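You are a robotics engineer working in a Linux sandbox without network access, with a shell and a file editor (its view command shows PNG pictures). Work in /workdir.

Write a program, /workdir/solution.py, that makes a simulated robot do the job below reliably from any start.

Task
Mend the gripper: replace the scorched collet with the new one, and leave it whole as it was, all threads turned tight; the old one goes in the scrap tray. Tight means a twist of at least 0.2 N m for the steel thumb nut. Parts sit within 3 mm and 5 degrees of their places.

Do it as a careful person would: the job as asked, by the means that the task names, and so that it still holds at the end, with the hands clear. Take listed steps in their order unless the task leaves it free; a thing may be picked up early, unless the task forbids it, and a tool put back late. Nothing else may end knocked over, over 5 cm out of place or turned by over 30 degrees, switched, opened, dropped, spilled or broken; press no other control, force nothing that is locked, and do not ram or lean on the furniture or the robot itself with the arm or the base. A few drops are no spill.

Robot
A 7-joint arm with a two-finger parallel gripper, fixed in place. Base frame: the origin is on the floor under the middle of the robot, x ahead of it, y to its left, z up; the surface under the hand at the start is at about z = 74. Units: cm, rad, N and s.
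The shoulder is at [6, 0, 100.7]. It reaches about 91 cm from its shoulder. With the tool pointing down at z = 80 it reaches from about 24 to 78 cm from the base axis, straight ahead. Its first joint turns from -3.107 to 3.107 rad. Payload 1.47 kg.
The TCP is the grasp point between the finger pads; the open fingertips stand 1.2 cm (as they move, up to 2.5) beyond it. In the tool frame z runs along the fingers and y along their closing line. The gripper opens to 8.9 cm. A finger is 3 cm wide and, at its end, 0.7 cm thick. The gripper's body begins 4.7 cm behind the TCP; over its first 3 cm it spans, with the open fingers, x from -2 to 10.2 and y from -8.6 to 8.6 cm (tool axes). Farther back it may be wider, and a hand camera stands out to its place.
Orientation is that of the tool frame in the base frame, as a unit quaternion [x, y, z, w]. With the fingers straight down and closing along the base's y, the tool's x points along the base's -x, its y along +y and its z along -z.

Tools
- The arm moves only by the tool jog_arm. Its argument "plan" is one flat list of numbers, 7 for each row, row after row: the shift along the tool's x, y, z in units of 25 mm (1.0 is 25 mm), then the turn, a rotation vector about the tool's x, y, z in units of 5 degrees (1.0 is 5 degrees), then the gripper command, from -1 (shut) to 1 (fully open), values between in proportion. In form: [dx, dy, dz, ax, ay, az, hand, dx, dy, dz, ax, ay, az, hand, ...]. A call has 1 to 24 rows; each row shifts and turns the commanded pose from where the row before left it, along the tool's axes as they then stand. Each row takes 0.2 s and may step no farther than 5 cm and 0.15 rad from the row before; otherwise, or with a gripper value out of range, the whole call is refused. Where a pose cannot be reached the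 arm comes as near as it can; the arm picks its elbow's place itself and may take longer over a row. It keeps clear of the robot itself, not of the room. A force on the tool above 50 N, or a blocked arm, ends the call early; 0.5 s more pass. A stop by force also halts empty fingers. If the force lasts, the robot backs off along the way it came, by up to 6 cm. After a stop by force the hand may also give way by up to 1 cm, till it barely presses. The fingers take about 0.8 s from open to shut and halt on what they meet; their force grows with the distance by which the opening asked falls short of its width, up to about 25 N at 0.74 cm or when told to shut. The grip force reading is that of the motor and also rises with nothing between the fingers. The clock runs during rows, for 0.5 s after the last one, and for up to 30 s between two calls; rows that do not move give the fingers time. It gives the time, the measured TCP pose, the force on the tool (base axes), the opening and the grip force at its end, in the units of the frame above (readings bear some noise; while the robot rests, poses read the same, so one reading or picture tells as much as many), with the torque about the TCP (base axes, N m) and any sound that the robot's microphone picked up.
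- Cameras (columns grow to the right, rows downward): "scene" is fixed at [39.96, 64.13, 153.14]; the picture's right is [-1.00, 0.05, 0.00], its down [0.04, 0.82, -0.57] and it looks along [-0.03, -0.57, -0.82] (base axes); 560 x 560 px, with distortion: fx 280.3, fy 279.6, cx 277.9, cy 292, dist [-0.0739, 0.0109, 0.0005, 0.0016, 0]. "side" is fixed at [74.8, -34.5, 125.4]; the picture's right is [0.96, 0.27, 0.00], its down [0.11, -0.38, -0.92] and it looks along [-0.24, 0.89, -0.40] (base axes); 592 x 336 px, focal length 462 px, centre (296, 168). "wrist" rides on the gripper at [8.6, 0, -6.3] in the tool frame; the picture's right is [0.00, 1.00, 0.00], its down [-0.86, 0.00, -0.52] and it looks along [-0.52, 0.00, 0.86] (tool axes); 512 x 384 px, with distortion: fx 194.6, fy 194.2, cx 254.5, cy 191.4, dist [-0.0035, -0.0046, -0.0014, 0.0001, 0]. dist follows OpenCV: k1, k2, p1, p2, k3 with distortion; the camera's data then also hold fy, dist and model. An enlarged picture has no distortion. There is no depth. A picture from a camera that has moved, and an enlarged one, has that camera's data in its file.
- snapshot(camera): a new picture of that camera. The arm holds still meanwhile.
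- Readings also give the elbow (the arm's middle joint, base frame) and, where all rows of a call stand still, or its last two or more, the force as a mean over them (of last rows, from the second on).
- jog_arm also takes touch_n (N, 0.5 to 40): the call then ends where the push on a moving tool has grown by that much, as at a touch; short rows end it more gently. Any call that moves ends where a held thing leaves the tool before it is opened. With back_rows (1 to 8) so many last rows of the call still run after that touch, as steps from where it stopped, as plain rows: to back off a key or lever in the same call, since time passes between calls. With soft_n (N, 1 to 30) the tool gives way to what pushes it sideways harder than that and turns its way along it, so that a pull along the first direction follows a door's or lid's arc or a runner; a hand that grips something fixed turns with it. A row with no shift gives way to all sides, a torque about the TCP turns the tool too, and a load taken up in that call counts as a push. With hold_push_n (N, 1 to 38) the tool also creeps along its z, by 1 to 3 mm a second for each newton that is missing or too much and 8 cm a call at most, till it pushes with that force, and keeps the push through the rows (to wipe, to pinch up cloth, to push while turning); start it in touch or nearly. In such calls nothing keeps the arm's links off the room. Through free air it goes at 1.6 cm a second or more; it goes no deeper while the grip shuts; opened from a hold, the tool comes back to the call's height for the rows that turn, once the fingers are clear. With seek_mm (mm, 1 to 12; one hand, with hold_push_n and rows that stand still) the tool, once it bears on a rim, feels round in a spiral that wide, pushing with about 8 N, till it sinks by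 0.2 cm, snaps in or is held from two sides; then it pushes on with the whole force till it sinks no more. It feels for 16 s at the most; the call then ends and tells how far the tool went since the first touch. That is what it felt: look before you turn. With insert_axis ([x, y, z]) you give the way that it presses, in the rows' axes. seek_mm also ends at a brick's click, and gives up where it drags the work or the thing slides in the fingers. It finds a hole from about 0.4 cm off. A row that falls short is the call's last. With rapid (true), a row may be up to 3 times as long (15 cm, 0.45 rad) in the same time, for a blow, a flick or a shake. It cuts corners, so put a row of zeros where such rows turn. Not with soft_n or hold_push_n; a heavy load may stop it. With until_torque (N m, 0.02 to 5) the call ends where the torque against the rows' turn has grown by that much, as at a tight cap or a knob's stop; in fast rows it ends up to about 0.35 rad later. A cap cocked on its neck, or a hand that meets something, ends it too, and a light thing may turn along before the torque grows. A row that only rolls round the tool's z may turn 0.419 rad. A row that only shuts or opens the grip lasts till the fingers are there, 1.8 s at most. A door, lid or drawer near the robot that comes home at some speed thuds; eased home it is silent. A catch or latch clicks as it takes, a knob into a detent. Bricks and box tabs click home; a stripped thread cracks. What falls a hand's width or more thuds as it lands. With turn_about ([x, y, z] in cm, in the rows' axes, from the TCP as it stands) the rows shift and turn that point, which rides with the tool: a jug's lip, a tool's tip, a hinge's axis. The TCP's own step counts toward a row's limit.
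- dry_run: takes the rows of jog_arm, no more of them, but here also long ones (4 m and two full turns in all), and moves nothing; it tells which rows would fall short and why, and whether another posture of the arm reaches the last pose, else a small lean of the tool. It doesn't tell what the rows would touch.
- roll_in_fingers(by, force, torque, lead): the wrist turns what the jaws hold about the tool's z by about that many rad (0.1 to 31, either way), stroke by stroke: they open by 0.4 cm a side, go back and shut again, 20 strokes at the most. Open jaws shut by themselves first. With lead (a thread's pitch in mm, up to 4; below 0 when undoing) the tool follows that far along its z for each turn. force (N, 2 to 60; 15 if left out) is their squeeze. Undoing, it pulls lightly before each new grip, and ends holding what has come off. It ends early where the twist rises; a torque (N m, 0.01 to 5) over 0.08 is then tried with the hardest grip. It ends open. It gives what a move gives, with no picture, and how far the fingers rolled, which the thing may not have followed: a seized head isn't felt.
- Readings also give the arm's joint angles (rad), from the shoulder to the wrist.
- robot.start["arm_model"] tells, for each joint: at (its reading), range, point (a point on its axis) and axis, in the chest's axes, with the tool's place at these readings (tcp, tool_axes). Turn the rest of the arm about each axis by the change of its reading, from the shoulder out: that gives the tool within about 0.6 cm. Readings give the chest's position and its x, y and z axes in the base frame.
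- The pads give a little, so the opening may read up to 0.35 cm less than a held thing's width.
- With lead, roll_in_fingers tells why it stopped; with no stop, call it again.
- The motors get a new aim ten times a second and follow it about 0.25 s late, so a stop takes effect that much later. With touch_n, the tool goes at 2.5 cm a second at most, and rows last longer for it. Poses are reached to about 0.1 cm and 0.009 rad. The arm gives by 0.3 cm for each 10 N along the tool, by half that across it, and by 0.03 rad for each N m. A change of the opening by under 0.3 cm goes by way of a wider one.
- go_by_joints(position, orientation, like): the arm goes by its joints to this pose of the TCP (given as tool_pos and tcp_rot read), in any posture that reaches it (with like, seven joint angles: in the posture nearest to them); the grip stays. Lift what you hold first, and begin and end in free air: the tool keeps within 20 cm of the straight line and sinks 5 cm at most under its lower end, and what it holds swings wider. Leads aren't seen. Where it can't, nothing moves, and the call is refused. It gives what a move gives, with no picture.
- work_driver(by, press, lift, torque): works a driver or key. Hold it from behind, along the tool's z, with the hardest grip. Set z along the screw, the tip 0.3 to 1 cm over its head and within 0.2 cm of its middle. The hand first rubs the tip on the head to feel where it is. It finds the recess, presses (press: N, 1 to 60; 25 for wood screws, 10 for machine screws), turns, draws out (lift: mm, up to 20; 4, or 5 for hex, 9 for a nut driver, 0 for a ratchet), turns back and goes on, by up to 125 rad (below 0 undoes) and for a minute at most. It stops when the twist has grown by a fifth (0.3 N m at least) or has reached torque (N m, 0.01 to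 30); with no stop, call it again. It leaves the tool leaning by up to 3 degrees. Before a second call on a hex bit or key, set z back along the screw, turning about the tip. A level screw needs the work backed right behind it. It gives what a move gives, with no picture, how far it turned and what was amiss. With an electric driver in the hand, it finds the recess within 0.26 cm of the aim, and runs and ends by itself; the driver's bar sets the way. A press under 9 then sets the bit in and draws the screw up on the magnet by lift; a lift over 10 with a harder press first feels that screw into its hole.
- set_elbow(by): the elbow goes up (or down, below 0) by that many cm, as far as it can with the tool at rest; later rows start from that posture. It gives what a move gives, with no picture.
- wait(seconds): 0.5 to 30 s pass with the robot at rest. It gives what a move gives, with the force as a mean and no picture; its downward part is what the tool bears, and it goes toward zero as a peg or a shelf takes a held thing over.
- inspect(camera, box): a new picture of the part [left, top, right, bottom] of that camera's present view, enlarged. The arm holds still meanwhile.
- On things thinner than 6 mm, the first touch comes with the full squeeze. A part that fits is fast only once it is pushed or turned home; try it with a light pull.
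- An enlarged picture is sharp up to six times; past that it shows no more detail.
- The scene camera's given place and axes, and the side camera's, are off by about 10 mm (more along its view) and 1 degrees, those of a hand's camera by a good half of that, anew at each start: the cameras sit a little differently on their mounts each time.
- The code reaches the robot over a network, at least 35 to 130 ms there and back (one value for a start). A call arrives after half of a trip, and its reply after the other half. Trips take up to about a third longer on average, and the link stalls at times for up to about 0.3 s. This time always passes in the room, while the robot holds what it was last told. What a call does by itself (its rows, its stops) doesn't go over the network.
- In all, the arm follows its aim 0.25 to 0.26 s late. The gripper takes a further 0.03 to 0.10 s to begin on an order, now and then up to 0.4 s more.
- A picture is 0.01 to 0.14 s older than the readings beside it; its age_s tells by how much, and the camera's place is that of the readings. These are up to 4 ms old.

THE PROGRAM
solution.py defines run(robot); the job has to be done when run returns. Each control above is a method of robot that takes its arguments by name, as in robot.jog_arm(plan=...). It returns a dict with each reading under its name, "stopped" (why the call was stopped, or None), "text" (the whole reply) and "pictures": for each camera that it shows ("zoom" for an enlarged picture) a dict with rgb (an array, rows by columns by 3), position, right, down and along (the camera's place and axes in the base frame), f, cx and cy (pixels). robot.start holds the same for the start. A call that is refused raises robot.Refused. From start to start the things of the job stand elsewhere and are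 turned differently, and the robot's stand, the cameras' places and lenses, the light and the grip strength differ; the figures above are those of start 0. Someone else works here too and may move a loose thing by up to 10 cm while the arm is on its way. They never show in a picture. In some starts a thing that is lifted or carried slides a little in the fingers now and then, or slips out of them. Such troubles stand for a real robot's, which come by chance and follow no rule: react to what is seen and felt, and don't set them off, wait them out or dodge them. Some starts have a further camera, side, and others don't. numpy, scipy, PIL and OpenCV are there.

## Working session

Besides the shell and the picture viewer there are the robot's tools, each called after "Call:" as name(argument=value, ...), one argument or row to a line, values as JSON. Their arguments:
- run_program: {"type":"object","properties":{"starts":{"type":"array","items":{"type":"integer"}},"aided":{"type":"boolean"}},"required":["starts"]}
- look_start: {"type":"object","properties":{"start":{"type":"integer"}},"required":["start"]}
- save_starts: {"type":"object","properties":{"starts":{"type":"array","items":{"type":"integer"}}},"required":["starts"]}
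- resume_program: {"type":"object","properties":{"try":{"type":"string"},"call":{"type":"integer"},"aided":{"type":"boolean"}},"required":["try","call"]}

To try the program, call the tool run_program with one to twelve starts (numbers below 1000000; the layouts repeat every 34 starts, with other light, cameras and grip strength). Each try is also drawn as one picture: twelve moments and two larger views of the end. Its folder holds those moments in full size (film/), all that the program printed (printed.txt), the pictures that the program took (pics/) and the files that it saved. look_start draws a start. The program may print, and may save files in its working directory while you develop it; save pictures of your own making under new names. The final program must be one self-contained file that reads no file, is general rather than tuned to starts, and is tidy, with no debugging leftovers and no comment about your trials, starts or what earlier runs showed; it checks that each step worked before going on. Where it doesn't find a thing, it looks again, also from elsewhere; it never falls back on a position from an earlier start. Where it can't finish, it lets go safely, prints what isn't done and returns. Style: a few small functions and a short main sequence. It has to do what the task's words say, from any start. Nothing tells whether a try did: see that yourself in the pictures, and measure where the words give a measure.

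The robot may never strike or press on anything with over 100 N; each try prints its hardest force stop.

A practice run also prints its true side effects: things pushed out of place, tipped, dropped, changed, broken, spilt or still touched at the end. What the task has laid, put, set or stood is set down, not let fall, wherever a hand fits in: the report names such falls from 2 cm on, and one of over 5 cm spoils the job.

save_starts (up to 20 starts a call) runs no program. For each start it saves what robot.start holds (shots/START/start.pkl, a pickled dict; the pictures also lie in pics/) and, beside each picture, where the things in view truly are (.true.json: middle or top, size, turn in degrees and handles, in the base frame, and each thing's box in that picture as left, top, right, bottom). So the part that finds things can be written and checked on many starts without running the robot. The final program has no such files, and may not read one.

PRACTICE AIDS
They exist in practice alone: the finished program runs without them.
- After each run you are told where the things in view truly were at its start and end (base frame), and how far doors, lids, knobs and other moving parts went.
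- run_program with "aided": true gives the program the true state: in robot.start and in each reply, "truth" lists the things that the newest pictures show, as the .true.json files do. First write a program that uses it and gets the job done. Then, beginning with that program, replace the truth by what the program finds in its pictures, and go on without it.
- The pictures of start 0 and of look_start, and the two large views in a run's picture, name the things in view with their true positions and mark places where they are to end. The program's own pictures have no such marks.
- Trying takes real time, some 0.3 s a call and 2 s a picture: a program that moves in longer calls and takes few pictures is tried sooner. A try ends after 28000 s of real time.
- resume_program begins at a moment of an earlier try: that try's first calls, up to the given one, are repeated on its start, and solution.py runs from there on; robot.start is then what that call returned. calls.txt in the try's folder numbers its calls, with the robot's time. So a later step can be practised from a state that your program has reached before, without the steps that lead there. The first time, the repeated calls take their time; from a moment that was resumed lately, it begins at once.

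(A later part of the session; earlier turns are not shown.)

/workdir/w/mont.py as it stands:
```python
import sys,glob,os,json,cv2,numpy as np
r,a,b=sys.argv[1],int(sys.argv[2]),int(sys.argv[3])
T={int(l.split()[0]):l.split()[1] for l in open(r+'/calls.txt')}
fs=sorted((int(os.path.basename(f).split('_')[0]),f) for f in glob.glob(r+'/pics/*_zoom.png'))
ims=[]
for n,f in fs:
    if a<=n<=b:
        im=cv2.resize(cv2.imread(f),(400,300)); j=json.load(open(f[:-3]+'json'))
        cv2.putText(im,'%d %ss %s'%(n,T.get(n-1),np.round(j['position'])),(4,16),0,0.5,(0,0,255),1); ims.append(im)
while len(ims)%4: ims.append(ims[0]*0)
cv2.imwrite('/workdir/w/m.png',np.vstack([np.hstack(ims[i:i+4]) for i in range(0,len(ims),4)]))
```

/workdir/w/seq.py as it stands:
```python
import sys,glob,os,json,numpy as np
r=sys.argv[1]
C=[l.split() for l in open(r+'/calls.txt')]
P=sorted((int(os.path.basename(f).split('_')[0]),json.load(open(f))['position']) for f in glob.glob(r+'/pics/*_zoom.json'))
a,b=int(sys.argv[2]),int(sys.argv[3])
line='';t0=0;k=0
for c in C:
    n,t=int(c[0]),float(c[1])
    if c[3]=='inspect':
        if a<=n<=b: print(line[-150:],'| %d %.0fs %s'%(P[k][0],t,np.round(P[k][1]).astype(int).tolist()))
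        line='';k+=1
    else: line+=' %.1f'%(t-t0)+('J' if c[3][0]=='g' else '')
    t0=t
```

Call:
run_program(
  starts=[476,477,478,479,480,481,482,483,484,485,495,497],
)

```text
start 476: the program ran to its end; ended at 1327 s after 694 calls; force stops 0; side effects: none; picture: runs/045_start476/film.png
truly, at the start (base frame, cm): collet middle [60.2, 32.5, 81.8], turned -45.0 degrees; new collet middle [75.6, 43.0, 76.0], turned -157.0 degrees; collet middle [65.3, 27.4, 81.8], turned -45.0 degrees; collet middle [67.8, 24.8, 81.8], turned -45.0 degrees; silver keeper plate middle [64.0, 28.6, 80.6], turned -45.0 degrees; black stripper plate middle [64.0, 28.6, 83.4], turned -45.0 degrees; white spacer middle [57.8, 34.9, 82.0], turned -45.0 degrees; steel thumb nut middle [57.8, 34.9, 84.5], turned -45.0 degrees; steel thumb nut middle [70.2, 22.4, 84.5], turned -45.0 degrees; scorched collet middle [62.7, 29.9, 81.8], turned -45.0 degrees; scrap top [42.1, 46.1, 74.4], turned -74.0 degrees; scrap tray middle [42.1, 46.1, 75.5], turned -74.0 degrees
truly, at the end (base frame, cm): collet middle [60.2, 32.5, 81.8], turned -45.0 degrees; new collet middle [62.7, 29.9, 81.8], turned 101.0 degrees; collet middle [65.3, 27.4, 81.8], turned -45.0 degrees; collet middle [67.8, 24.8, 81.8], turned -45.0 degrees; silver keeper plate middle [64.0, 28.6, 80.6], turned -45.0 degrees; black stripper plate middle [64.0, 28.7, 83.4], turned -45.0 degrees; white spacer middle [57.8, 34.9, 82.0], turned -53.0 degrees; steel thumb nut middle [57.8, 34.9, 84.5], turned -47.0 degrees; steel thumb nut middle [70.2, 22.4, 84.5], turned -107.0 degrees; scorched collet middle [42.1, 46.0, 76.4], turned 52.0 degrees; scrap top [42.1, 46.1, 74.4], turned -74.0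 degrees; scrap tray middle [42.1, 46.1, 75.5], turned -74.0 degrees

start 477: the program ran to its end; ended at 1248 s after 662 calls; force stops 0; side effects: none; picture: runs/045_start477/film.png
truly, at the start (base frame, cm): collet middle [60.5, -9.6, 81.8], turned -90.0 degrees; new collet middle [71.0, -11.0, 76.0], turned 139.0 degrees; collet middle [60.5, -16.8, 81.8], turned -90.0 degrees; collet middle [60.5, -20.4, 81.8], turned -90.0 degrees; silver keeper plate middle [60.5, -15.0, 80.6], turned -90.0 degrees; black stripper plate middle [60.5, -15.0, 83.4], turned -90.0 degrees; white spacer middle [60.5, -6.2, 82.0], turned -90.0 degrees; white spacer middle [60.5, -23.8, 82.0], turned -90.0 degrees; steel thumb nut middle [60.5, -6.2, 84.5], turned -90.0 degrees; steel thumb nut middle [60.5, -23.8, 84.5], turned -90.0 degrees; scorched collet middle [60.5, -13.2, 81.8], turned -90.0 degrees; scrap top [62.1, 6.3, 74.4], turned -100.0 degrees; scrap tray middle [62.1, 6.3, 75.5], turned -100.0 degrees
truly, at the end (base frame, cm): collet middle [60.5, -9.6, 81.8], turned -90.0 degrees; new collet middle [60.5, -13.2, 81.8], turned -104.0 degrees; collet middle [60.5, -16.8, 81.8], turned -90.0 degrees; collet middle [60.5, -20.4, 81.8], turned -90.0 degrees; silver keeper plate middle [60.5, -15.0, 80.6], turned -90.0 degrees; black stripper plate middle [60.6, -15.0, 83.4], turned -90.0 degrees; white spacer middle [60.5, -6.2, 82.0], turned -90.0 degrees; white spacer middle [60.6, -23.8, 82.0], turned -90.0 degrees; steel thumb nut middle [60.5, -6.2, 84.5], turned -94.0 degrees; steel thumb nut middle [60.5, -23.8, 84.5], turned -164.0 degrees; scorched collet middle [62.2, 6.3, 76.4], turned -174.0 degrees; scrap top [62.1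, 6.3, 74.4], turned -100.0 degrees; scrap tray middle [62.1, 6.3, 75.5], turned -100.0 degrees; leaflet middle [90.4, -14.4, 87.3], turned -80.0 degrees

start 478: the program ran to its end; ended at 1368 s after 725 calls; force stops 0; side effects: none; picture: runs/045_start478/film.png
truly, at the start (base frame, cm): collet middle [60.2, 32.5, 81.8], turned -45.0 degrees; new collet middle [81.7, 22.8, 76.0], turned -35.0 degrees; collet middle [65.3, 27.4, 81.8], turned -45.0 degrees; collet middle [67.8, 24.8, 81.8], turned -45.0 degrees; silver keeper plate middle [64.0, 28.6, 80.6], turned -45.0 degrees; black stripper plate middle [64.0, 28.6, 83.4], turned -45.0 degrees; white spacer middle [70.2, 22.4, 82.0], turned -45.0 degrees; steel thumb nut middle [57.8, 34.9, 84.5], turned -45.0 degrees; steel thumb nut middle [70.2, 22.4, 84.5], turned -45.0 degrees; scorched collet middle [62.7, 29.9, 81.8], turned -45.0 degrees; scrap top [41.3, 48.1, 74.4], turned -31.0 degrees
truly, at the end (base frame, cm): collet middle [60.2, 32.5, 81.8], turned -45.0 degrees; new collet middle [62.7, 29.9, 81.8], turned 83.0 degrees; collet middle [65.3, 27.4, 81.8], turned -45.0 degrees; collet middle [67.8, 24.8, 81.8], turned -45.0 degrees; silver keeper plate middle [64.0, 28.6, 80.6], turned -45.0 degrees; black stripper plate middle [64.1, 28.6, 83.4], turned -45.0 degrees; white spacer middle [57.8, 34.8, 82.0], turned -46.0 degrees; white spacer middle [70.2, 22.4, 82.0], turned -45.0 degrees; steel thumb nut middle [57.8, 34.9, 84.5], turned -49.0 degrees; steel thumb nut middle [70.2, 22.4, 84.5], turned -108.0 degrees; scorched collet middle [41.4, 48.1, 76.4], turned -126.0 degrees; scrap top [41.3, 48.1, 74.4], turned -31.0 degrees; scrap tray middle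 [41.3, 48.1, 75.5], turned -31.0 degrees

start 479: the program ran to its end; ended at 1398 s after 715 calls; force stops 0; side effects: none; picture: runs/045_start479/film.png
truly, at the start (base frame, cm): collet middle [60.5, -19.6, 81.8], turned -90.0 degrees; new collet middle [54.6, -47.8, 76.0], turned -165.0 degrees; collet middle [60.5, -26.8, 81.8], turned -90.0 degrees; collet middle [60.5, -30.4, 81.8], turned -90.0 degrees; silver keeper plate middle [60.5, -25.0, 80.6], turned -90.0 degrees; black stripper plate middle [60.5, -25.0, 83.4], turned -90.0 degrees; white spacer middle [60.5, -16.2, 82.0], turned -90.0 degrees; white spacer middle [60.5, -33.8, 82.0], turned -90.0 degrees; steel thumb nut middle [60.5, -16.2, 84.5], turned -90.0 degrees; steel thumb nut middle [60.5, -33.8, 84.5], turned -90.0 degrees; scorched collet middle [60.5, -23.2, 81.8], turned -90.0 degrees; scrap top [69.7, 2.1, 74.4], turned -99.0 degrees
truly, at the end (base frame, cm): collet middle [60.5, -19.6, 81.8], turned -90.0 degrees; new collet middle [60.6, -23.2, 81.8], turned -180.0 degrees; collet middle [60.5, -26.8, 81.8], turned -90.0 degrees; collet middle [60.5, -30.4, 81.8], turned -90.0 degrees; silver keeper plate middle [60.6, -25.0, 80.6], turned -90.0 degrees; black stripper plate middle [60.6, -25.0, 83.4], turned -90.0 degrees; white spacer middle [60.6, -16.2, 82.0], turned -90.0 degrees; white spacer middle [60.6, -33.7, 82.0], turned -90.0 degrees; steel thumb nut middle [60.5, -16.2, 84.5], turned 31.0 degrees; steel thumb nut middle [60.5, -33.8, 84.5], turned -161.0 degrees; scorched collet middle [69.8, 2.0, 76.4], turned 2.0 degrees; scrap top [69.7, 2.1, 74.4], turned -99.0 degrees; scrap tray middle [69.7, 2.1, 75.5], turned -99.0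 degrees

start 480: the program ran to its end; ended at 1253 s after 649 calls; force stops 0; side effects: none; picture: runs/045_start480/film.png
truly, at the start (base frame, cm): collet middle [56.6, 36.0, 81.8], turned -45.0 degrees; new collet middle [63.6, 14.9, 76.0], turned 13.0 degrees; collet middle [61.7, 30.9, 81.8], turned -45.0 degrees; collet middle [64.3, 28.4, 81.8], turned -45.0 degrees; silver keeper plate middle [60.5, 32.2, 80.6], turned -45.0 degrees; black stripper plate middle [60.5, 32.2, 83.4], turned -45.0 degrees; white spacer middle [66.7, 26.0, 82.0], turned -45.0 degrees; steel thumb nut middle [54.2, 38.4, 84.5], turned -45.0 degrees; steel thumb nut middle [66.7, 26.0, 84.5], turned -45.0 degrees; scorched collet middle [59.2, 33.4, 81.8], turned -45.0 degrees; scrap top [38.6, 46.0, 74.4], turned -72.0 degrees; scrap tray middle [38.6, 46.0, 75.5], turned -72.0 degrees
truly, at the end (base frame, cm): collet middle [56.6, 36.0, 81.8], turned -45.0 degrees; new collet middle [59.2, 33.4, 81.8], turned -46.0 degrees; collet middle [61.7, 30.9, 81.8], turned -45.0 degrees; collet middle [64.3, 28.4, 81.8], turned -45.0 degrees; silver keeper plate middle [60.5, 32.2, 80.6], turned -45.0 degrees; black stripper plate middle [60.5, 32.2, 83.4], turned -45.0 degrees; white spacer middle [54.2, 38.5, 82.0], turned -45.0 degrees; white spacer middle [66.7, 26.0, 82.0], turned -44.0 degrees; steel thumb nut middle [54.2, 38.4, 84.5], turned -51.0 degrees; steel thumb nut middle [66.7, 25.9, 84.5], turned -126.0 degrees; scorched collet middle [38.8, 46.0, 76.4], turned 55.0 degrees; scrap top [38.6, 46.0, 74.4], turned -72.0 degrees; scrap tray middle [38.6, 46.0, 75.5], turned -72.0 degrees; leaflet middle [74.0, 53.2, 87.3], turned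 -43.0 degrees

start 481: the program ran to its end; ended at 1328 s after 726 calls; force stops 0; side effects: none; picture: runs/045_start481/film.png
truly, at the start (base frame, cm): collet middle [60.5, -4.6, 81.8], turned -90.0 degrees; new collet middle [74.1, -20.9, 76.0], turned -122.0 degrees; collet middle [60.5, -11.8, 81.8], turned -90.0 degrees; collet middle [60.5, -15.4, 81.8], turned -90.0 degrees; silver keeper plate middle [60.5, -10.0, 80.6], turned -90.0 degrees; black stripper plate middle [60.5, -10.0, 83.4], turned -90.0 degrees; white spacer middle [60.5, -1.2, 82.0], turned -90.0 degrees; white spacer middle [60.5, -18.8, 82.0], turned -90.0 degrees; steel thumb nut middle [60.5, -1.2, 84.5], turned -90.0 degrees; steel thumb nut middle [60.5, -18.8, 84.5], turned -90.0 degrees; scorched collet middle [60.5, -8.2, 81.8], turned -90.0 degrees; scrap top [53.8, 16.7, 74.4], turned -98.0 degrees
truly, at the end (base frame, cm): collet middle [60.5, -4.6, 81.8], turned -90.0 degrees; new collet middle [60.5, -8.2, 81.8], turned 37.0 degrees; collet middle [60.5, -11.8, 81.8], turned -90.0 degrees; collet middle [60.5, -15.4, 81.8], turned -90.0 degrees; silver keeper plate middle [60.6, -10.0, 80.6], turned -90.0 degrees; black stripper plate middle [60.5, -10.0, 83.4], turned -90.0 degrees; white spacer middle [60.5, -1.2, 82.0], turned -90.0 degrees; white spacer middle [60.6, -18.8, 82.0], turned -90.0 degrees; steel thumb nut middle [60.5, -1.2, 84.5], turned -88.0 degrees; steel thumb nut middle [60.5, -18.8, 84.5], turned -162.0 degrees; scorched collet middle [53.7, 16.8, 76.4], turned -161.0 degrees; scrap top [53.8, 16.7, 74.4], turned -98.0 degrees; scrap tray middle [53.8, 16.7, 75.5], turned -98.0 degrees

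start 482: the program ran to its end; ended at 1349 s after 685 calls; force stops 0; side effects: none; picture: runs/045_start482/film.png
truly, at the start (base frame, cm): collet middle [53.1, 46.6, 81.8], turned -45.0 degrees; new collet middle [63.5, 47.3, 76.0], turned -4.0 degrees; collet middle [58.2, 41.5, 81.8], turned -45.0 degrees; collet middle [60.7, 39.0, 81.8], turned -45.0 degrees; silver keeper plate middle [56.9, 42.8, 80.6], turned -45.0 degrees; black stripper plate middle [56.9, 42.8, 83.4], turned -45.0 degrees; white spacer middle [63.1, 36.6, 82.0], turned -45.0 degrees; steel thumb nut middle [50.7, 49.0, 84.5], turned -45.0 degrees; steel thumb nut middle [63.1, 36.6, 84.5], turned -45.0 degrees; scorched collet middle [55.6, 44.1, 81.8], turned -45.0 degrees; scrap top [40.2, 59.7, 74.4], turned -63.0 degrees
truly, at the end (base frame, cm): collet middle [53.1, 46.6, 81.8], turned -45.0 degrees; new collet middle [55.7, 44.1, 81.8], turned 91.0 degrees; collet middle [58.2, 41.5, 81.8], turned -45.0 degrees; collet middle [60.7, 39.0, 81.8], turned -45.0 degrees; silver keeper plate middle [56.9, 42.8, 80.6], turned -45.0 degrees; black stripper plate middle [57.0, 42.8, 83.4], turned -45.0 degrees; white spacer middle [50.7, 49.0, 82.0], turned -45.0 degrees; white spacer middle [63.2, 36.6, 82.0], turned -45.0 degrees; steel thumb nut middle [50.7, 49.0, 84.5], turned -160.0 degrees; steel thumb nut middle [63.1, 36.6, 84.5], turned -108.0 degrees; scorched collet middle [40.1, 59.6, 76.4], turned -120.0 degrees; scrap top [40.2, 59.7, 74.4], turned -63.0 degrees; scrap tray middle [40.2, 59.7, 75.5], turned -63.0 degrees

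start 483: the program ran to its end; ended at 1301 s after 687 calls; force stops 0; side effects: none; picture: runs/045_start483/film.png
truly, at the start (base frame, cm): collet middle [60.5, -14.6, 81.8], turned -90.0 degrees; new collet middle [57.9, -37.4, 76.0], turned 109.0 degrees; collet middle [60.5, -21.8, 81.8], turned -90.0 degrees; collet middle [60.5, -25.4, 81.8], turned -90.0 degrees; silver keeper plate middle [60.5, -20.0, 80.6], turned -90.0 degrees; black stripper plate middle [60.5, -20.0, 83.4], turned -90.0 degrees; white spacer middle [60.5, -11.2, 82.0], turned -90.0 degrees; steel thumb nut middle [60.5, -11.2, 84.5], turned -90.0 degrees; steel thumb nut middle [60.5, -28.8, 84.5], turned -90.0 degrees; scorched collet middle [60.5, -18.2, 81.8], turned -90.0 degrees; scrap top [53.1, 8.2, 74.4], turned -62.0 degrees; scrap tray middle [53.1, 8.2, 75.5], turned -62.0 degrees
truly, at the end (base frame, cm): collet middle [60.5, -14.6, 81.8], turned -90.0 degrees; new collet middle [60.4, -18.2, 81.8], turned -120.0 degrees; collet middle [60.5, -21.8, 81.8], turned -90.0 degrees; collet middle [60.5, -25.4, 81.8], turned -90.0 degrees; silver keeper plate middle [60.5, -20.0, 80.6], turned -90.0 degrees; black stripper plate middle [60.6, -20.0, 83.4], turned -90.0 degrees; white spacer middle [60.5, -11.2, 82.0], turned -90.0 degrees; steel thumb nut middle [60.5, -11.2, 84.5], turned -102.0 degrees; steel thumb nut middle [60.5, -28.8, 84.5], turned 176.0 degrees; scorched collet middle [53.0, 8.1, 76.4], turned -170.0 degrees; scrap top [53.1, 8.2, 74.4], turned -62.0 degrees; scrap tray middle [53.1, 8.2, 75.5], turned -62.0 degrees; leaflet middle [89.9, -11.3, 87.3], turned -72.0 degrees

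start 484: the program ran to its end; ended at 1368 s after 739 calls; force stops 0; side effects: none; picture: runs/045_start484/film.png
truly, at the start (base frame, cm): collet middle [60.5, -24.6, 81.8], turned -90.0 degrees; new collet middle [68.1, -37.8, 76.0], turned 137.0 degrees; collet middle [60.5, -31.8, 81.8], turned -90.0 degrees; collet middle [60.5, -35.4, 81.8], turned -90.0 degrees; silver keeper plate middle [60.5, -30.0, 80.6], turned -90.0 degrees; black stripper plate middle [60.5, -30.0, 83.4], turned -90.0 degrees; white spacer middle [60.5, -38.8, 82.0], turned -90.0 degrees; steel thumb nut middle [60.5, -21.2, 84.5], turned -90.0 degrees; steel thumb nut middle [60.5, -38.8, 84.5], turned -90.0 degrees; scorched collet middle [60.5, -28.2, 81.8], turned -90.0 degrees; scrap top [63.7, 1.3, 74.4], turned -116.0 degrees
truly, at the end (base frame, cm): collet middle [60.5, -24.6, 81.8], turned -90.0 degrees; new collet middle [60.5, -28.2, 81.8], turned 55.0 degrees; collet middle [60.5, -31.8, 81.8], turned -90.0 degrees; collet middle [60.5, -35.4, 81.8], turned -90.0 degrees; silver keeper plate middle [60.5, -30.0, 80.6], turned -90.0 degrees; black stripper plate middle [60.6, -30.0, 83.4], turned -90.0 degrees; white spacer middle [60.5, -21.2, 82.0], turned -88.0 degrees; white spacer middle [60.5, -38.7, 82.0], turned -90.0 degrees; steel thumb nut middle [60.5, -21.2, 84.5], turned -87.0 degrees; steel thumb nut middle [60.5, -38.8, 84.5], turned -161.0 degrees; scorched collet middle [63.6, 1.4, 76.4], turned -10.0 degrees; scrap top [63.7, 1.3, 74.4], turned -116.0 degrees; scrap tray middle [63.7, 1.3, 75.5], turned -116.0 degrees; leaflet middle [83.2, -22.1, 87.3], turned -90.0 degrees

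start 485: the program ran to its end; ended at 1308 s after 680 calls; force stops 0; side effects: none; picture: runs/045_start485/film.png
truly, at the start (base frame, cm): collet middle [60.2, 32.5, 81.8], turned -45.0 degrees; new collet middle [68.9, 39.2, 76.0], turned -57.0 degrees; collet middle [65.3, 27.4, 81.8], turned -45.0 degrees; collet middle [67.8, 24.8, 81.8], turned -45.0 degrees; silver keeper plate middle [64.0, 28.6, 80.6], turned -45.0 degrees; black stripper plate middle [64.0, 28.6, 83.4], turned -45.0 degrees; white spacer middle [57.8, 34.9, 82.0], turned -45.0 degrees; steel thumb nut middle [57.8, 34.9, 84.5], turned -45.0 degrees; steel thumb nut middle [70.2, 22.4, 84.5], turned -45.0 degrees; scorched collet middle [62.7, 29.9, 81.8], turned -45.0 degrees; scrap top [43.4, 48.0, 74.4], turned -12.0 degrees
truly, at the end (base frame, cm): collet middle [60.2, 32.5, 81.8], turned -45.0 degrees; new collet middle [62.8, 29.9, 81.8], turned -151.0 degrees; collet middle [65.3, 27.4, 81.8], turned -45.0 degrees; collet middle [67.8, 24.8, 81.8], turned -45.0 degrees; silver keeper plate middle [64.1, 28.6, 80.6], turned -45.0 degrees; black stripper plate middle [64.1, 28.6, 83.4], turned -45.0 degrees; white spacer middle [57.8, 34.9, 82.0], turned -66.0 degrees; steel thumb nut middle [57.8, 34.9, 84.5], turned -47.0 degrees; steel thumb nut middle [70.2, 22.4, 84.5], turned -109.0 degrees; scorched collet middle [43.5, 48.0, 76.4], turned 52.0 degrees; scrap top [43.4, 48.0, 74.4], turned -12.0 degrees; scrap tray middle [43.4, 48.0, 75.5], turned -12.0 degrees

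start 495: the program ran to its end; ended at 1291 s after 664 calls; force stops 0; side effects: none; picture: runs/045_start495/film.png
truly, at the start (base frame, cm): collet middle [19.6, 60.5, 81.8], turned 0.0 degrees; new collet middle [45.0, 53.3, 76.0], turned 135.0 degrees; collet middle [26.8, 60.5, 81.8], turned 0.0 degrees; collet middle [30.4, 60.5, 81.8], turned 0.0 degrees; silver keeper plate middle [25.0, 60.5, 80.6], turned 0.0 degrees; black stripper plate middle [25.0, 60.5, 83.4], turned 0.0 degrees; white spacer middle [16.2, 60.5, 82.0], turned 0.0 degrees; white spacer middle [33.8, 60.5, 82.0], turned 0.0 degrees; steel thumb nut middle [16.2, 60.5, 84.5], turned 0.0 degrees; steel thumb nut middle [33.8, 60.5, 84.5], turned 0.0 degrees; scorched collet middle [23.2, 60.5, 81.8], turned 0.0 degrees; scrap top [1.9, 61.0, 74.4], turned -1.0 degrees; scrap tray middle [1.9, 61.0, 75.5], turned -1.0 degrees
truly, at the end (base frame, cm): collet middle [19.6, 60.5, 81.8], turned 0.0 degrees; new collet middle [23.2, 60.6, 81.8], turned 81.0 degrees; collet middle [26.8, 60.5, 81.8], turned 0.0 degrees; collet middle [30.4, 60.5, 81.8], turned 0.0 degrees; silver keeper plate middle [25.1, 60.5, 80.6], turned 0.0 degrees; black stripper plate middle [25.0, 60.6, 83.4], turned 0.0 degrees; white spacer middle [16.2, 60.4, 82.0], turned 0.0 degrees; white spacer middle [33.9, 60.5, 82.0], turned 0.0 degrees; steel thumb nut middle [16.2, 60.5, 84.5], turned -7.0 degrees; steel thumb nut middle [33.8, 60.5, 84.5], turned -59.0 degrees; scorched collet middle [1.9, 61.1, 76.4], turned 94.0 degrees; scrap top [1.9, 61.0, 74.4], turned -1.0 degrees; scrap tray middle [1.9, 61.0, 75.5], turned -1.0 degrees

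start 497: the program ran to its end; ended at 1296 s after 677 calls; force stops 0; side effects: none; picture: runs/045_start497/film.png
truly, at the start (base frame, cm): collet middle [24.6, 60.5, 81.8], turned 0.0 degrees; new collet middle [37.0, 45.0, 76.0], turned 176.0 degrees; collet middle [31.8, 60.5, 81.8], turned 0.0 degrees; collet middle [35.4, 60.5, 81.8], turned 0.0 degrees; silver keeper plate middle [30.0, 60.5, 80.6], turned 0.0 degrees; black stripper plate middle [30.0, 60.5, 83.4], turned 0.0 degrees; white spacer middle [38.8, 60.5, 82.0], turned 0.0 degrees; steel thumb nut middle [21.2, 60.5, 84.5], turned 0.0 degrees; steel thumb nut middle [38.8, 60.5, 84.5], turned 0.0 degrees; scorched collet middle [28.2, 60.5, 81.8], turned 0.0 degrees; scrap top [7.9, 69.6, 74.4], turned -20.0 degrees; scrap tray middle [7.9, 69.6, 75.5], turned -20.0 degrees
truly, at the end (base frame, cm): collet middle [24.6, 60.5, 81.8], turned 0.0 degrees; new collet middle [28.3, 60.5, 81.8], turned 120.0 degrees; collet middle [31.8, 60.5, 81.8], turned 0.0 degrees; collet middle [35.4, 60.5, 81.8], turned 0.0 degrees; silver keeper plate middle [30.0, 60.5, 80.6], turned 0.0 degrees; black stripper plate middle [30.0, 60.5, 83.4], turned 0.0 degrees; white spacer middle [38.9, 60.5, 82.0], turned -1.0 degrees; steel thumb nut middle [21.2, 60.5, 84.5], turned 0.0 degrees; steel thumb nut middle [38.8, 60.5, 84.5], turned -63.0 degrees; scorched collet middle [7.6, 68.7, 76.4], turned 88.0 degrees; scrap top [7.9, 69.6, 74.4], turned -20.0 degrees; scrap tray middle [7.9, 69.6, 75.5], turned -20.0 degrees
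```

Call:
run_program(
  starts=[486,487,488,489,490,491,492,493,494,496],
)

```text
start 486: the program ran to its end; ended at 826 s after 382 calls; force stops 0; side effects: none; picture: runs/046_start486/film.png
truly, at the start (base frame, cm): collet middle [56.6, 43.1, 81.8], turned -45.0 degrees; new collet middle [61.2, 55.7, 76.0], turned -105.0 degrees; collet middle [61.7, 38.0, 81.8], turned -45.0 degrees; collet middle [64.3, 35.4, 81.8], turned -45.0 degrees; silver keeper plate middle [60.5, 39.2, 80.6], turned -45.0 degrees; black stripper plate middle [60.5, 39.2, 83.4], turned -45.0 degrees; white spacer middle [66.7, 33.0, 82.0], turned -45.0 degrees; steel thumb nut middle [54.2, 45.5, 84.5], turned -45.0 degrees; steel thumb nut middle [66.7, 33.0, 84.5], turned -45.0 degrees; scorched collet middle [59.2, 40.5, 81.8], turned -45.0 degrees; scrap top [46.6, 59.5, 74.4], turned -10.0 degrees; scrap tray middle [46.6, 59.5, 75.5], turned -10.0 degrees
truly, at the end (base frame, cm): collet middle [56.7, 43.1, 81.8], turned -45.0 degrees; new collet middle [50.7, 31.8, 76.0], turned 91.0 degrees; collet middle [61.7, 38.0, 81.8], turned -45.0 degrees; collet middle [64.3, 35.4, 81.8], turned -45.0 degrees; silver keeper plate middle [23.2, 52.4, 74.4], turned -45.0 degrees; black stripper plate middle [67.9, 2.0, 74.4], turned -45.0 degrees; white spacer middle [43.6, 27.2, 75.0], turned -5.0 degrees; white spacer middle [25.4, 36.9, 75.0], turned -83.0 degrees; steel thumb nut middle [34.4, 32.9, 74.7], turned -140.0 degrees; steel thumb nut middle [49.3, 18.1, 74.7], turned 14.0 degrees; scorched collet middle [46.7, 59.8, 76.4], turned 55.0 degrees; scrap top [46.6, 59.5, 74.4], turned -10.0 degrees
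Stopped: the new collet can't be found. Not done: change collet, put together, tighten nuts, check.

start 487: the program ran to its end; ended at 1456 s after 729 calls; force stops 0; side effects: none; picture: runs/046_start487/film.png
truly, at the start (base frame, cm): collet middle [53.1, 39.5, 81.8], turned -45.0 degrees; new collet middle [84.5, 26.3, 76.0], turned 7.0 degrees; collet middle [58.2, 34.4, 81.8], turned -45.0 degrees; collet middle [60.7, 31.9, 81.8], turned -45.0 degrees; silver keeper plate middle [56.9, 35.7, 80.6], turned -45.0 degrees; black stripper plate middle [56.9, 35.7, 83.4], turned -45.0 degrees; white spacer middle [50.7, 41.9, 82.0], turned -45.0 degrees; white spacer middle [63.1, 29.5, 82.0], turned -45.0 degrees; steel thumb nut middle [50.7, 41.9, 84.5], turned -45.0 degrees; steel thumb nut middle [63.1, 29.5, 84.5], turned -45.0 degrees; scorched collet middle [55.6, 37.0, 81.8], turned -45.0 degrees; scrap top [46.4, 54.3, 74.4], turned -47.0 degrees
truly, at the end (base frame, cm): collet middle [53.1, 39.5, 81.8], turned -45.0 degrees; new collet middle [55.7, 37.0, 81.8], turned -179.0 degrees; collet middle [58.2, 34.4, 81.8], turned -45.0 degrees; collet middle [60.7, 31.9, 81.8], turned -45.0 degrees; silver keeper plate middle [56.9, 35.7, 80.6], turned -45.0 degrees; black stripper plate middle [57.0, 35.7, 83.4], turned -45.0 degrees; white spacer middle [63.2, 29.5, 82.0], turned -45.0 degrees; steel thumb nut middle [50.7, 41.9, 84.5], turned -46.0 degrees; steel thumb nut middle [63.1, 29.5, 84.5], turned -120.0 degrees; scorched collet middle [46.4, 54.2, 76.4], turned -126.0 degrees; scrap top [46.4, 54.3, 74.4], turned -47.0 degrees; scrap tray middle [46.4, 54.3, 75.5], turned -47.0 degrees; leaflet middle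 [67.1, 62.9, 87.3], turned -51.0 degrees

start 488: the program ran to its end; ended at 1289 s after 664 calls; force stops 0; side effects: none; picture: runs/046_start488/film.png
truly, at the start (base frame, cm): collet middle [60.5, -9.6, 81.8], turned -90.0 degrees; new collet middle [43.2, -14.1, 76.0], turned 162.0 degrees; collet middle [60.5, -16.8, 81.8], turned -90.0 degrees; collet middle [60.5, -20.4, 81.8], turned -90.0 degrees; silver keeper plate middle [60.5, -15.0, 80.6], turned -90.0 degrees; black stripper plate middle [60.5, -15.0, 83.4], turned -90.0 degrees; white spacer middle [60.5, -23.8, 82.0], turned -90.0 degrees; steel thumb nut middle [60.5, -6.2, 84.5], turned -90.0 degrees; steel thumb nut middle [60.5, -23.8, 84.5], turned -90.0 degrees; scorched collet middle [60.5, -13.2, 81.8], turned -90.0 degrees; scrap top [52.4, 12.0, 74.4], turned -52.0 degrees; scrap tray middle [52.4, 12.0, 75.5], turned -52.0 degrees
truly, at the end (base frame, cm): collet middle [60.5, -9.6, 81.8], turned -90.0 degrees; new collet middle [60.6, -13.2, 81.8], turned -88.0 degrees; collet middle [60.5, -16.8, 81.8], turned -90.0 degrees; collet middle [60.5, -20.4, 81.8], turned -90.0 degrees; silver keeper plate middle [60.5, -15.0, 80.6], turned -90.0 degrees; black stripper plate middle [60.6, -15.0, 83.4], turned -90.0 degrees; white spacer middle [60.6, -6.2, 82.0], turned -90.0 degrees; white spacer middle [60.6, -23.7, 82.0], turned -90.0 degrees; steel thumb nut middle [60.5, -6.2, 84.5], turned -92.0 degrees; steel thumb nut middle [60.5, -23.8, 84.5], turned -163.0 degrees; scorched collet middle [52.4, 12.0, 76.4], turned -165.0 degrees; scrap top [52.4, 12.0, 74.4], turned -52.0 degrees; scrap tray middle [52.4, 12.0, 75.5], turned -52.0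 degrees

start 489: the program ran to its end; ended at 1330 s after 675 calls; force stops 0; side effects: none; picture: runs/046_start489/film.png
truly, at the start (base frame, cm): collet middle [60.5, -9.6, 81.8], turned -90.0 degrees; new collet middle [71.0, -37.8, 76.0], turned -165.0 degrees; collet middle [60.5, -16.8, 81.8], turned -90.0 degrees; collet middle [60.5, -20.4, 81.8], turned -90.0 degrees; silver keeper plate middle [60.5, -15.0, 80.6], turned -90.0 degrees; black stripper plate middle [60.5, -15.0, 83.4], turned -90.0 degrees; white spacer middle [60.5, -23.8, 82.0], turned -90.0 degrees; steel thumb nut middle [60.5, -6.2, 84.5], turned -90.0 degrees; steel thumb nut middle [60.5, -23.8, 84.5], turned -90.0 degrees; scorched collet middle [60.5, -13.2, 81.8], turned -90.0 degrees; scrap top [54.9, 9.9, 74.4], turned -66.0 degrees; scrap tray middle [54.9, 9.9, 75.5], turned -66.0 degrees
truly, at the end (base frame, cm): collet middle [60.5, -9.6, 81.8], turned -90.0 degrees; new collet middle [60.5, -13.2, 81.8], turned 135.0 degrees; collet middle [60.5, -16.8, 81.8], turned -90.0 degrees; collet middle [60.5, -20.4, 81.8], turned -90.0 degrees; silver keeper plate middle [60.5, -14.9, 80.6], turned -90.0 degrees; black stripper plate middle [60.6, -15.0, 83.4], turned -90.0 degrees; white spacer middle [60.6, -23.8, 82.0], turned -90.0 degrees; steel thumb nut middle [60.5, -6.2, 84.5], turned -95.0 degrees; steel thumb nut middle [60.5, -23.8, 84.5], turned -155.0 degrees; scorched collet middle [54.8, 9.8, 76.4], turned 12.0 degrees; scrap top [54.9, 9.9, 74.4], turned -66.0 degrees; scrap tray middle [54.9, 9.9, 75.5], turned -66.0 degrees

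start 490: the program ran to its end; ended at 1271 s after 678 calls; force stops 0; side effects: none; picture: runs/046_start490/film.png
truly, at the start (base frame, cm): collet middle [60.2, 32.5, 81.8], turned -45.0 degrees; new collet middle [84.3, 13.2, 76.0], turned 47.0 degrees; collet middle [65.3, 27.4, 81.8], turned -45.0 degrees; collet middle [67.8, 24.8, 81.8], turned -45.0 degrees; silver keeper plate middle [64.0, 28.6, 80.6], turned -45.0 degrees; black stripper plate middle [64.0, 28.6, 83.4], turned -45.0 degrees; white spacer middle [57.8, 34.9, 82.0], turned -45.0 degrees; white spacer middle [70.2, 22.4, 82.0], turned -45.0 degrees; steel thumb nut middle [57.8, 34.9, 84.5], turned -45.0 degrees; steel thumb nut middle [70.2, 22.4, 84.5], turned -45.0 degrees; scorched collet middle [62.7, 29.9, 81.8], turned -45.0 degrees; scrap top [45.3, 42.8, 74.4], turned -82.0 degrees
truly, at the end (base frame, cm): collet middle [60.2, 32.5, 81.8], turned -45.0 degrees; new collet middle [62.7, 30.0, 81.8], turned -7.0 degrees; collet middle [65.3, 27.4, 81.8], turned -45.0 degrees; collet middle [67.8, 24.8, 81.8], turned -45.0 degrees; silver keeper plate middle [64.0, 28.7, 80.6], turned -45.0 degrees; black stripper plate middle [64.0, 28.6, 83.4], turned -45.0 degrees; white spacer middle [57.8, 34.9, 82.0], turned -45.0 degrees; white spacer middle [70.3, 22.4, 82.0], turned -45.0 degrees; steel thumb nut middle [57.8, 34.9, 84.5], turned -60.0 degrees; steel thumb nut middle [70.2, 22.4, 84.5], turned -131.0 degrees; scorched collet middle [45.2, 42.8, 76.4], turned 47.0 degrees; scrap top [45.3, 42.8, 74.4], turned -82.0 degrees; scrap tray middle [45.3, 42.8, 75.5], turned -82.0 degrees

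start 491: the program ran to its end; ended at 1377 s after 737 calls; force stops 0; side effects: none; picture: runs/046_start491/film.png
truly, at the start (base frame, cm): collet middle [53.1, 46.6, 81.8], turned -45.0 degrees; new collet middle [44.1, 33.2, 76.0], turned 82.0 degrees; collet middle [58.2, 41.5, 81.8], turned -45.0 degrees; collet middle [60.7, 39.0, 81.8], turned -45.0 degrees; silver keeper plate middle [56.9, 42.8, 80.6], turned -45.0 degrees; black stripper plate middle [56.9, 42.8, 83.4], turned -45.0 degrees; white spacer middle [63.1, 36.6, 82.0], turned -45.0 degrees; steel thumb nut middle [50.7, 49.0, 84.5], turned -45.0 degrees; steel thumb nut middle [63.1, 36.6, 84.5], turned -45.0 degrees; scorched collet middle [55.6, 44.1, 81.8], turned -45.0 degrees; scrap top [43.9, 60.9, 74.4], turned -51.0 degrees
truly, at the end (base frame, cm): collet middle [53.1, 46.6, 81.8], turned -45.0 degrees; new collet middle [55.6, 44.1, 81.8], turned 176.0 degrees; collet middle [58.2, 41.5, 81.8], turned -45.0 degrees; collet middle [60.7, 38.9, 81.8], turned -45.0 degrees; silver keeper plate middle [56.9, 42.8, 80.6], turned -45.0 degrees; black stripper plate middle [57.0, 42.8, 83.4], turned -45.0 degrees; white spacer middle [63.2, 36.5, 82.0], turned 24.0 degrees; steel thumb nut middle [50.7, 49.0, 84.5], turned -50.0 degrees; steel thumb nut middle [63.1, 36.6, 84.5], turned 4.0 degrees; scorched collet middle [44.2, 61.2, 76.4], turned -122.0 degrees; scrap top [43.9, 60.8, 74.4], turned -51.0 degrees; scrap tray middle [43.9, 60.8, 75.5], turned -51.0 degrees

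start 492: the program ran to its end; ended at 1328 s after 692 calls; force stops 0; side effects: none; picture: runs/046_start492/film.png
truly, at the start (base frame, cm): collet middle [60.5, -14.6, 81.8], turned -90.0 degrees; new collet middle [73.5, -39.1, 76.0], turned 134.0 degrees; collet middle [60.5, -21.8, 81.8], turned -90.0 degrees; collet middle [60.5, -25.4, 81.8], turned -90.0 degrees; silver keeper plate middle [60.5, -20.0, 80.6], turned -90.0 degrees; black stripper plate middle [60.5, -20.0, 83.4], turned -90.0 degrees; white spacer middle [60.5, -28.8, 82.0], turned -90.0 degrees; steel thumb nut middle [60.5, -11.2, 84.5], turned -90.0 degrees; steel thumb nut middle [60.5, -28.8, 84.5], turned -90.0 degrees; scorched collet middle [60.5, -18.2, 81.8], turned -90.0 degrees; scrap top [60.2, 4.7, 74.4], turned -97.0 degrees
truly, at the end (base frame, cm): collet middle [60.5, -14.6, 81.8], turned -90.0 degrees; new collet middle [60.5, -18.2, 81.8], turned 75.0 degrees; collet middle [60.5, -21.8, 81.8], turned -90.0 degrees; collet middle [60.5, -25.4, 81.8], turned -90.0 degrees; silver keeper plate middle [60.5, -20.0, 80.6], turned -90.0 degrees; black stripper plate middle [60.6, -19.9, 83.4], turned -90.0 degrees; white spacer middle [60.5, -28.8, 82.0], turned -89.0 degrees; steel thumb nut middle [60.5, -11.2, 84.5], turned -102.0 degrees; steel thumb nut middle [60.5, -28.8, 84.5], turned -174.0 degrees; scorched collet middle [60.4, 4.6, 76.4], turned 5.0 degrees; scrap top [60.2, 4.7, 74.4], turned -97.0 degrees; scrap tray middle [60.2, 4.7, 75.5], turned -97.0 degrees; leaflet middle [89.7, -17.9, 87.3], turned -94.0 degrees

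start 493: the program ran to its end; ended at 1347 s after 714 calls; force stops 0; side effects: none; picture: runs/046_start493/film.png
truly, at the start (base frame, cm): collet middle [60.5, -9.6, 81.8], turned -90.0 degrees; new collet middle [71.0, -37.5, 76.0], turned 162.0 degrees; collet middle [60.5, -16.8, 81.8], turned -90.0 degrees; collet middle [60.5, -20.4, 81.8], turned -90.0 degrees; silver keeper plate middle [60.5, -15.0, 80.6], turned -90.0 degrees; black stripper plate middle [60.5, -15.0, 83.4], turned -90.0 degrees; white spacer middle [60.5, -6.2, 82.0], turned -90.0 degrees; white spacer middle [60.5, -23.8, 82.0], turned -90.0 degrees; steel thumb nut middle [60.5, -6.2, 84.5], turned -90.0 degrees; steel thumb nut middle [60.5, -23.8, 84.5], turned -90.0 degrees; scorched collet middle [60.5, -13.2, 81.8], turned -90.0 degrees; scrap top [63.0, 12.9, 74.4], turned -54.0 degrees
truly, at the end (base frame, cm): collet middle [60.5, -9.6, 81.8], turned -90.0 degrees; new collet middle [60.5, -13.1, 81.8], turned -77.0 degrees; collet middle [60.5, -16.8, 81.8], turned -90.0 degrees; collet middle [60.5, -20.4, 81.8], turned -90.0 degrees; silver keeper plate middle [60.5, -14.9, 80.6], turned -90.0 degrees; black stripper plate middle [60.5, -15.0, 83.4], turned -90.0 degrees; white spacer middle [60.5, -6.2, 82.0], turned -96.0 degrees; white spacer middle [60.5, -23.8, 82.0], turned -89.0 degrees; steel thumb nut middle [60.5, -6.2, 84.5], turned -90.0 degrees; steel thumb nut middle [60.5, -23.8, 84.5], turned -158.0 degrees; scorched collet middle [63.1, 12.8, 76.4], turned -168.0 degrees; scrap top [63.0, 12.9, 74.4], turned -54.0 degrees; scrap tray middle [63.0, 12.9, 75.5], turned -54.0 degrees

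start 494: the program ran to its end; ended at 1555 s after 802 calls; force stops 0; side effects: none; picture: runs/046_start494/film.png
truly, at the start (base frame, cm): collet middle [56.6, 36.0, 81.8], turned -45.0 degrees; new collet middle [84.2, 23.1, 76.0], turned 138.0 degrees; collet middle [61.7, 30.9, 81.8], turned -45.0 degrees; collet middle [64.3, 28.4, 81.8], turned -45.0 degrees; silver keeper plate middle [60.5, 32.2, 80.6], turned -45.0 degrees; black stripper plate middle [60.5, 32.2, 83.4], turned -45.0 degrees; white spacer middle [54.2, 38.4, 82.0], turned -45.0 degrees; white spacer middle [66.7, 26.0, 82.0], turned -45.0 degrees; steel thumb nut middle [54.2, 38.4, 84.5], turned -45.0 degrees; steel thumb nut middle [66.7, 26.0, 84.5], turned -45.0 degrees; scorched collet middle [59.2, 33.4, 81.8], turned -45.0 degrees; scrap top [46.9, 56.8, 74.4], turned -53.0 degrees
truly, at the end (base frame, cm): collet middle [56.6, 36.0, 81.8], turned -45.0 degrees; new collet middle [59.2, 33.5, 81.8], turned -114.0 degrees; collet middle [61.7, 30.9, 81.8], turned -45.0 degrees; collet middle [64.3, 28.3, 81.8], turned -45.0 degrees; silver keeper plate middle [60.5, 32.2, 80.6], turned -45.0 degrees; black stripper plate middle [60.5, 32.2, 83.4], turned -45.0 degrees; white spacer middle [54.3, 38.4, 82.0], turned -45.0 degrees; white spacer middle [66.7, 26.0, 82.0], turned -23.0 degrees; steel thumb nut middle [54.2, 38.4, 84.5], turned -48.0 degrees; steel thumb nut middle [66.7, 25.9, 84.5], turned -111.0 degrees; scorched collet middle [46.2, 56.2, 76.4], turned -126.0 degrees; scrap top [46.9, 56.8, 74.4], turned -53.0 degrees; scrap tray middle [46.9, 56.8, 75.5], turned -53.0 degrees

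start 496: the program ran to its end; ended at 1211 s after 642 calls; force stops 0; side effects: none; picture: runs/046_start496/film.png
truly, at the start (base frame, cm): collet middle [60.5, -9.6, 81.8], turned -90.0 degrees; new collet middle [71.6, -12.2, 76.0], turned 85.0 degrees; collet middle [60.5, -16.8, 81.8], turned -90.0 degrees; collet middle [60.5, -20.4, 81.8], turned -90.0 degrees; silver keeper plate middle [60.5, -15.0, 80.6], turned -90.0 degrees; black stripper plate middle [60.5, -15.0, 83.4], turned -90.0 degrees; white spacer middle [60.5, -6.2, 82.0], turned -90.0 degrees; steel thumb nut middle [60.5, -6.2, 84.5], turned -90.0 degrees; steel thumb nut middle [60.5, -23.8, 84.5], turned -90.0 degrees; scorched collet middle [60.5, -13.2, 81.8], turned -90.0 degrees; scrap top [55.2, 9.3, 74.4], turned -83.0 degrees; scrap tray middle [55.2, 9.3, 75.5], turned -83.0 degrees
truly, at the end (base frame, cm): collet middle [60.5, -9.6, 81.8], turned -90.0 degrees; new collet middle [60.6, -13.2, 81.8], turned 29.0 degrees; collet middle [60.5, -16.8, 81.8], turned -90.0 degrees; collet middle [60.5, -20.4, 81.8], turned -90.0 degrees; silver keeper plate middle [60.5, -15.0, 80.6], turned -90.0 degrees; black stripper plate middle [60.6, -15.0, 83.4], turned -90.0 degrees; white spacer middle [60.5, -6.2, 82.0], turned -90.0 degrees; steel thumb nut middle [60.5, -6.2, 84.5], turned -90.0 degrees; steel thumb nut middle [60.5, -23.8, 84.5], turned -156.0 degrees; scorched collet middle [55.2, 9.4, 76.4], turned 11.0 degrees; scrap top [55.2, 9.3, 74.4], turned -83.0 degrees; scrap tray middle [55.2, 9.3, 75.5], turned -83.0 degrees; leaflet middle [90.3, -9.7, 87.3], turned -85.0 degrees
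```

```bash
cd /workdir; python3 w/seq.py runs/046_start486 300 400 | head -16; python3 w/mont.py runs/046_start486 320 385
```

```text
 2.0 1.8 4.1 4.1 | 349 628s [61, 11, 84]
 1.5 1.4 5.5 1.1 2.2 | 355 640s [48, 9, 101]
 2.3 | 357 643s [48, 9, 114]
 5.3 | 359 648s [50, 15, 101]
 2.2 2.1 4.1 1.0 4.1 | 366 662s [62, 17, 84]
 1.4 2.5 0.9 2.5 1.6 2.2 1.1 1.3 1.2 3.9 | 377 681s [56, 38, 101]
 1.4 | 379 682s [56, 38, 101]
 2.3 | 381 685s [56, 38, 114]
 6.9 | 384 692s [47, 30, 101]
 2.5 | 386 694s [53, 33, 114]
 6.3 | 388 701s [62, 42, 114]
 7.2 0.9 2.0 1.5J 2.3 | 394 715s [41, 45, 114]
 9.8 | 396 725s [51, 41, 101]
 2.7 | 398 728s [51, 54, 114]
 10.2 | 401 738s [65, 21, 114]
 8.5 | 403 747s [61, 31, 101]
```

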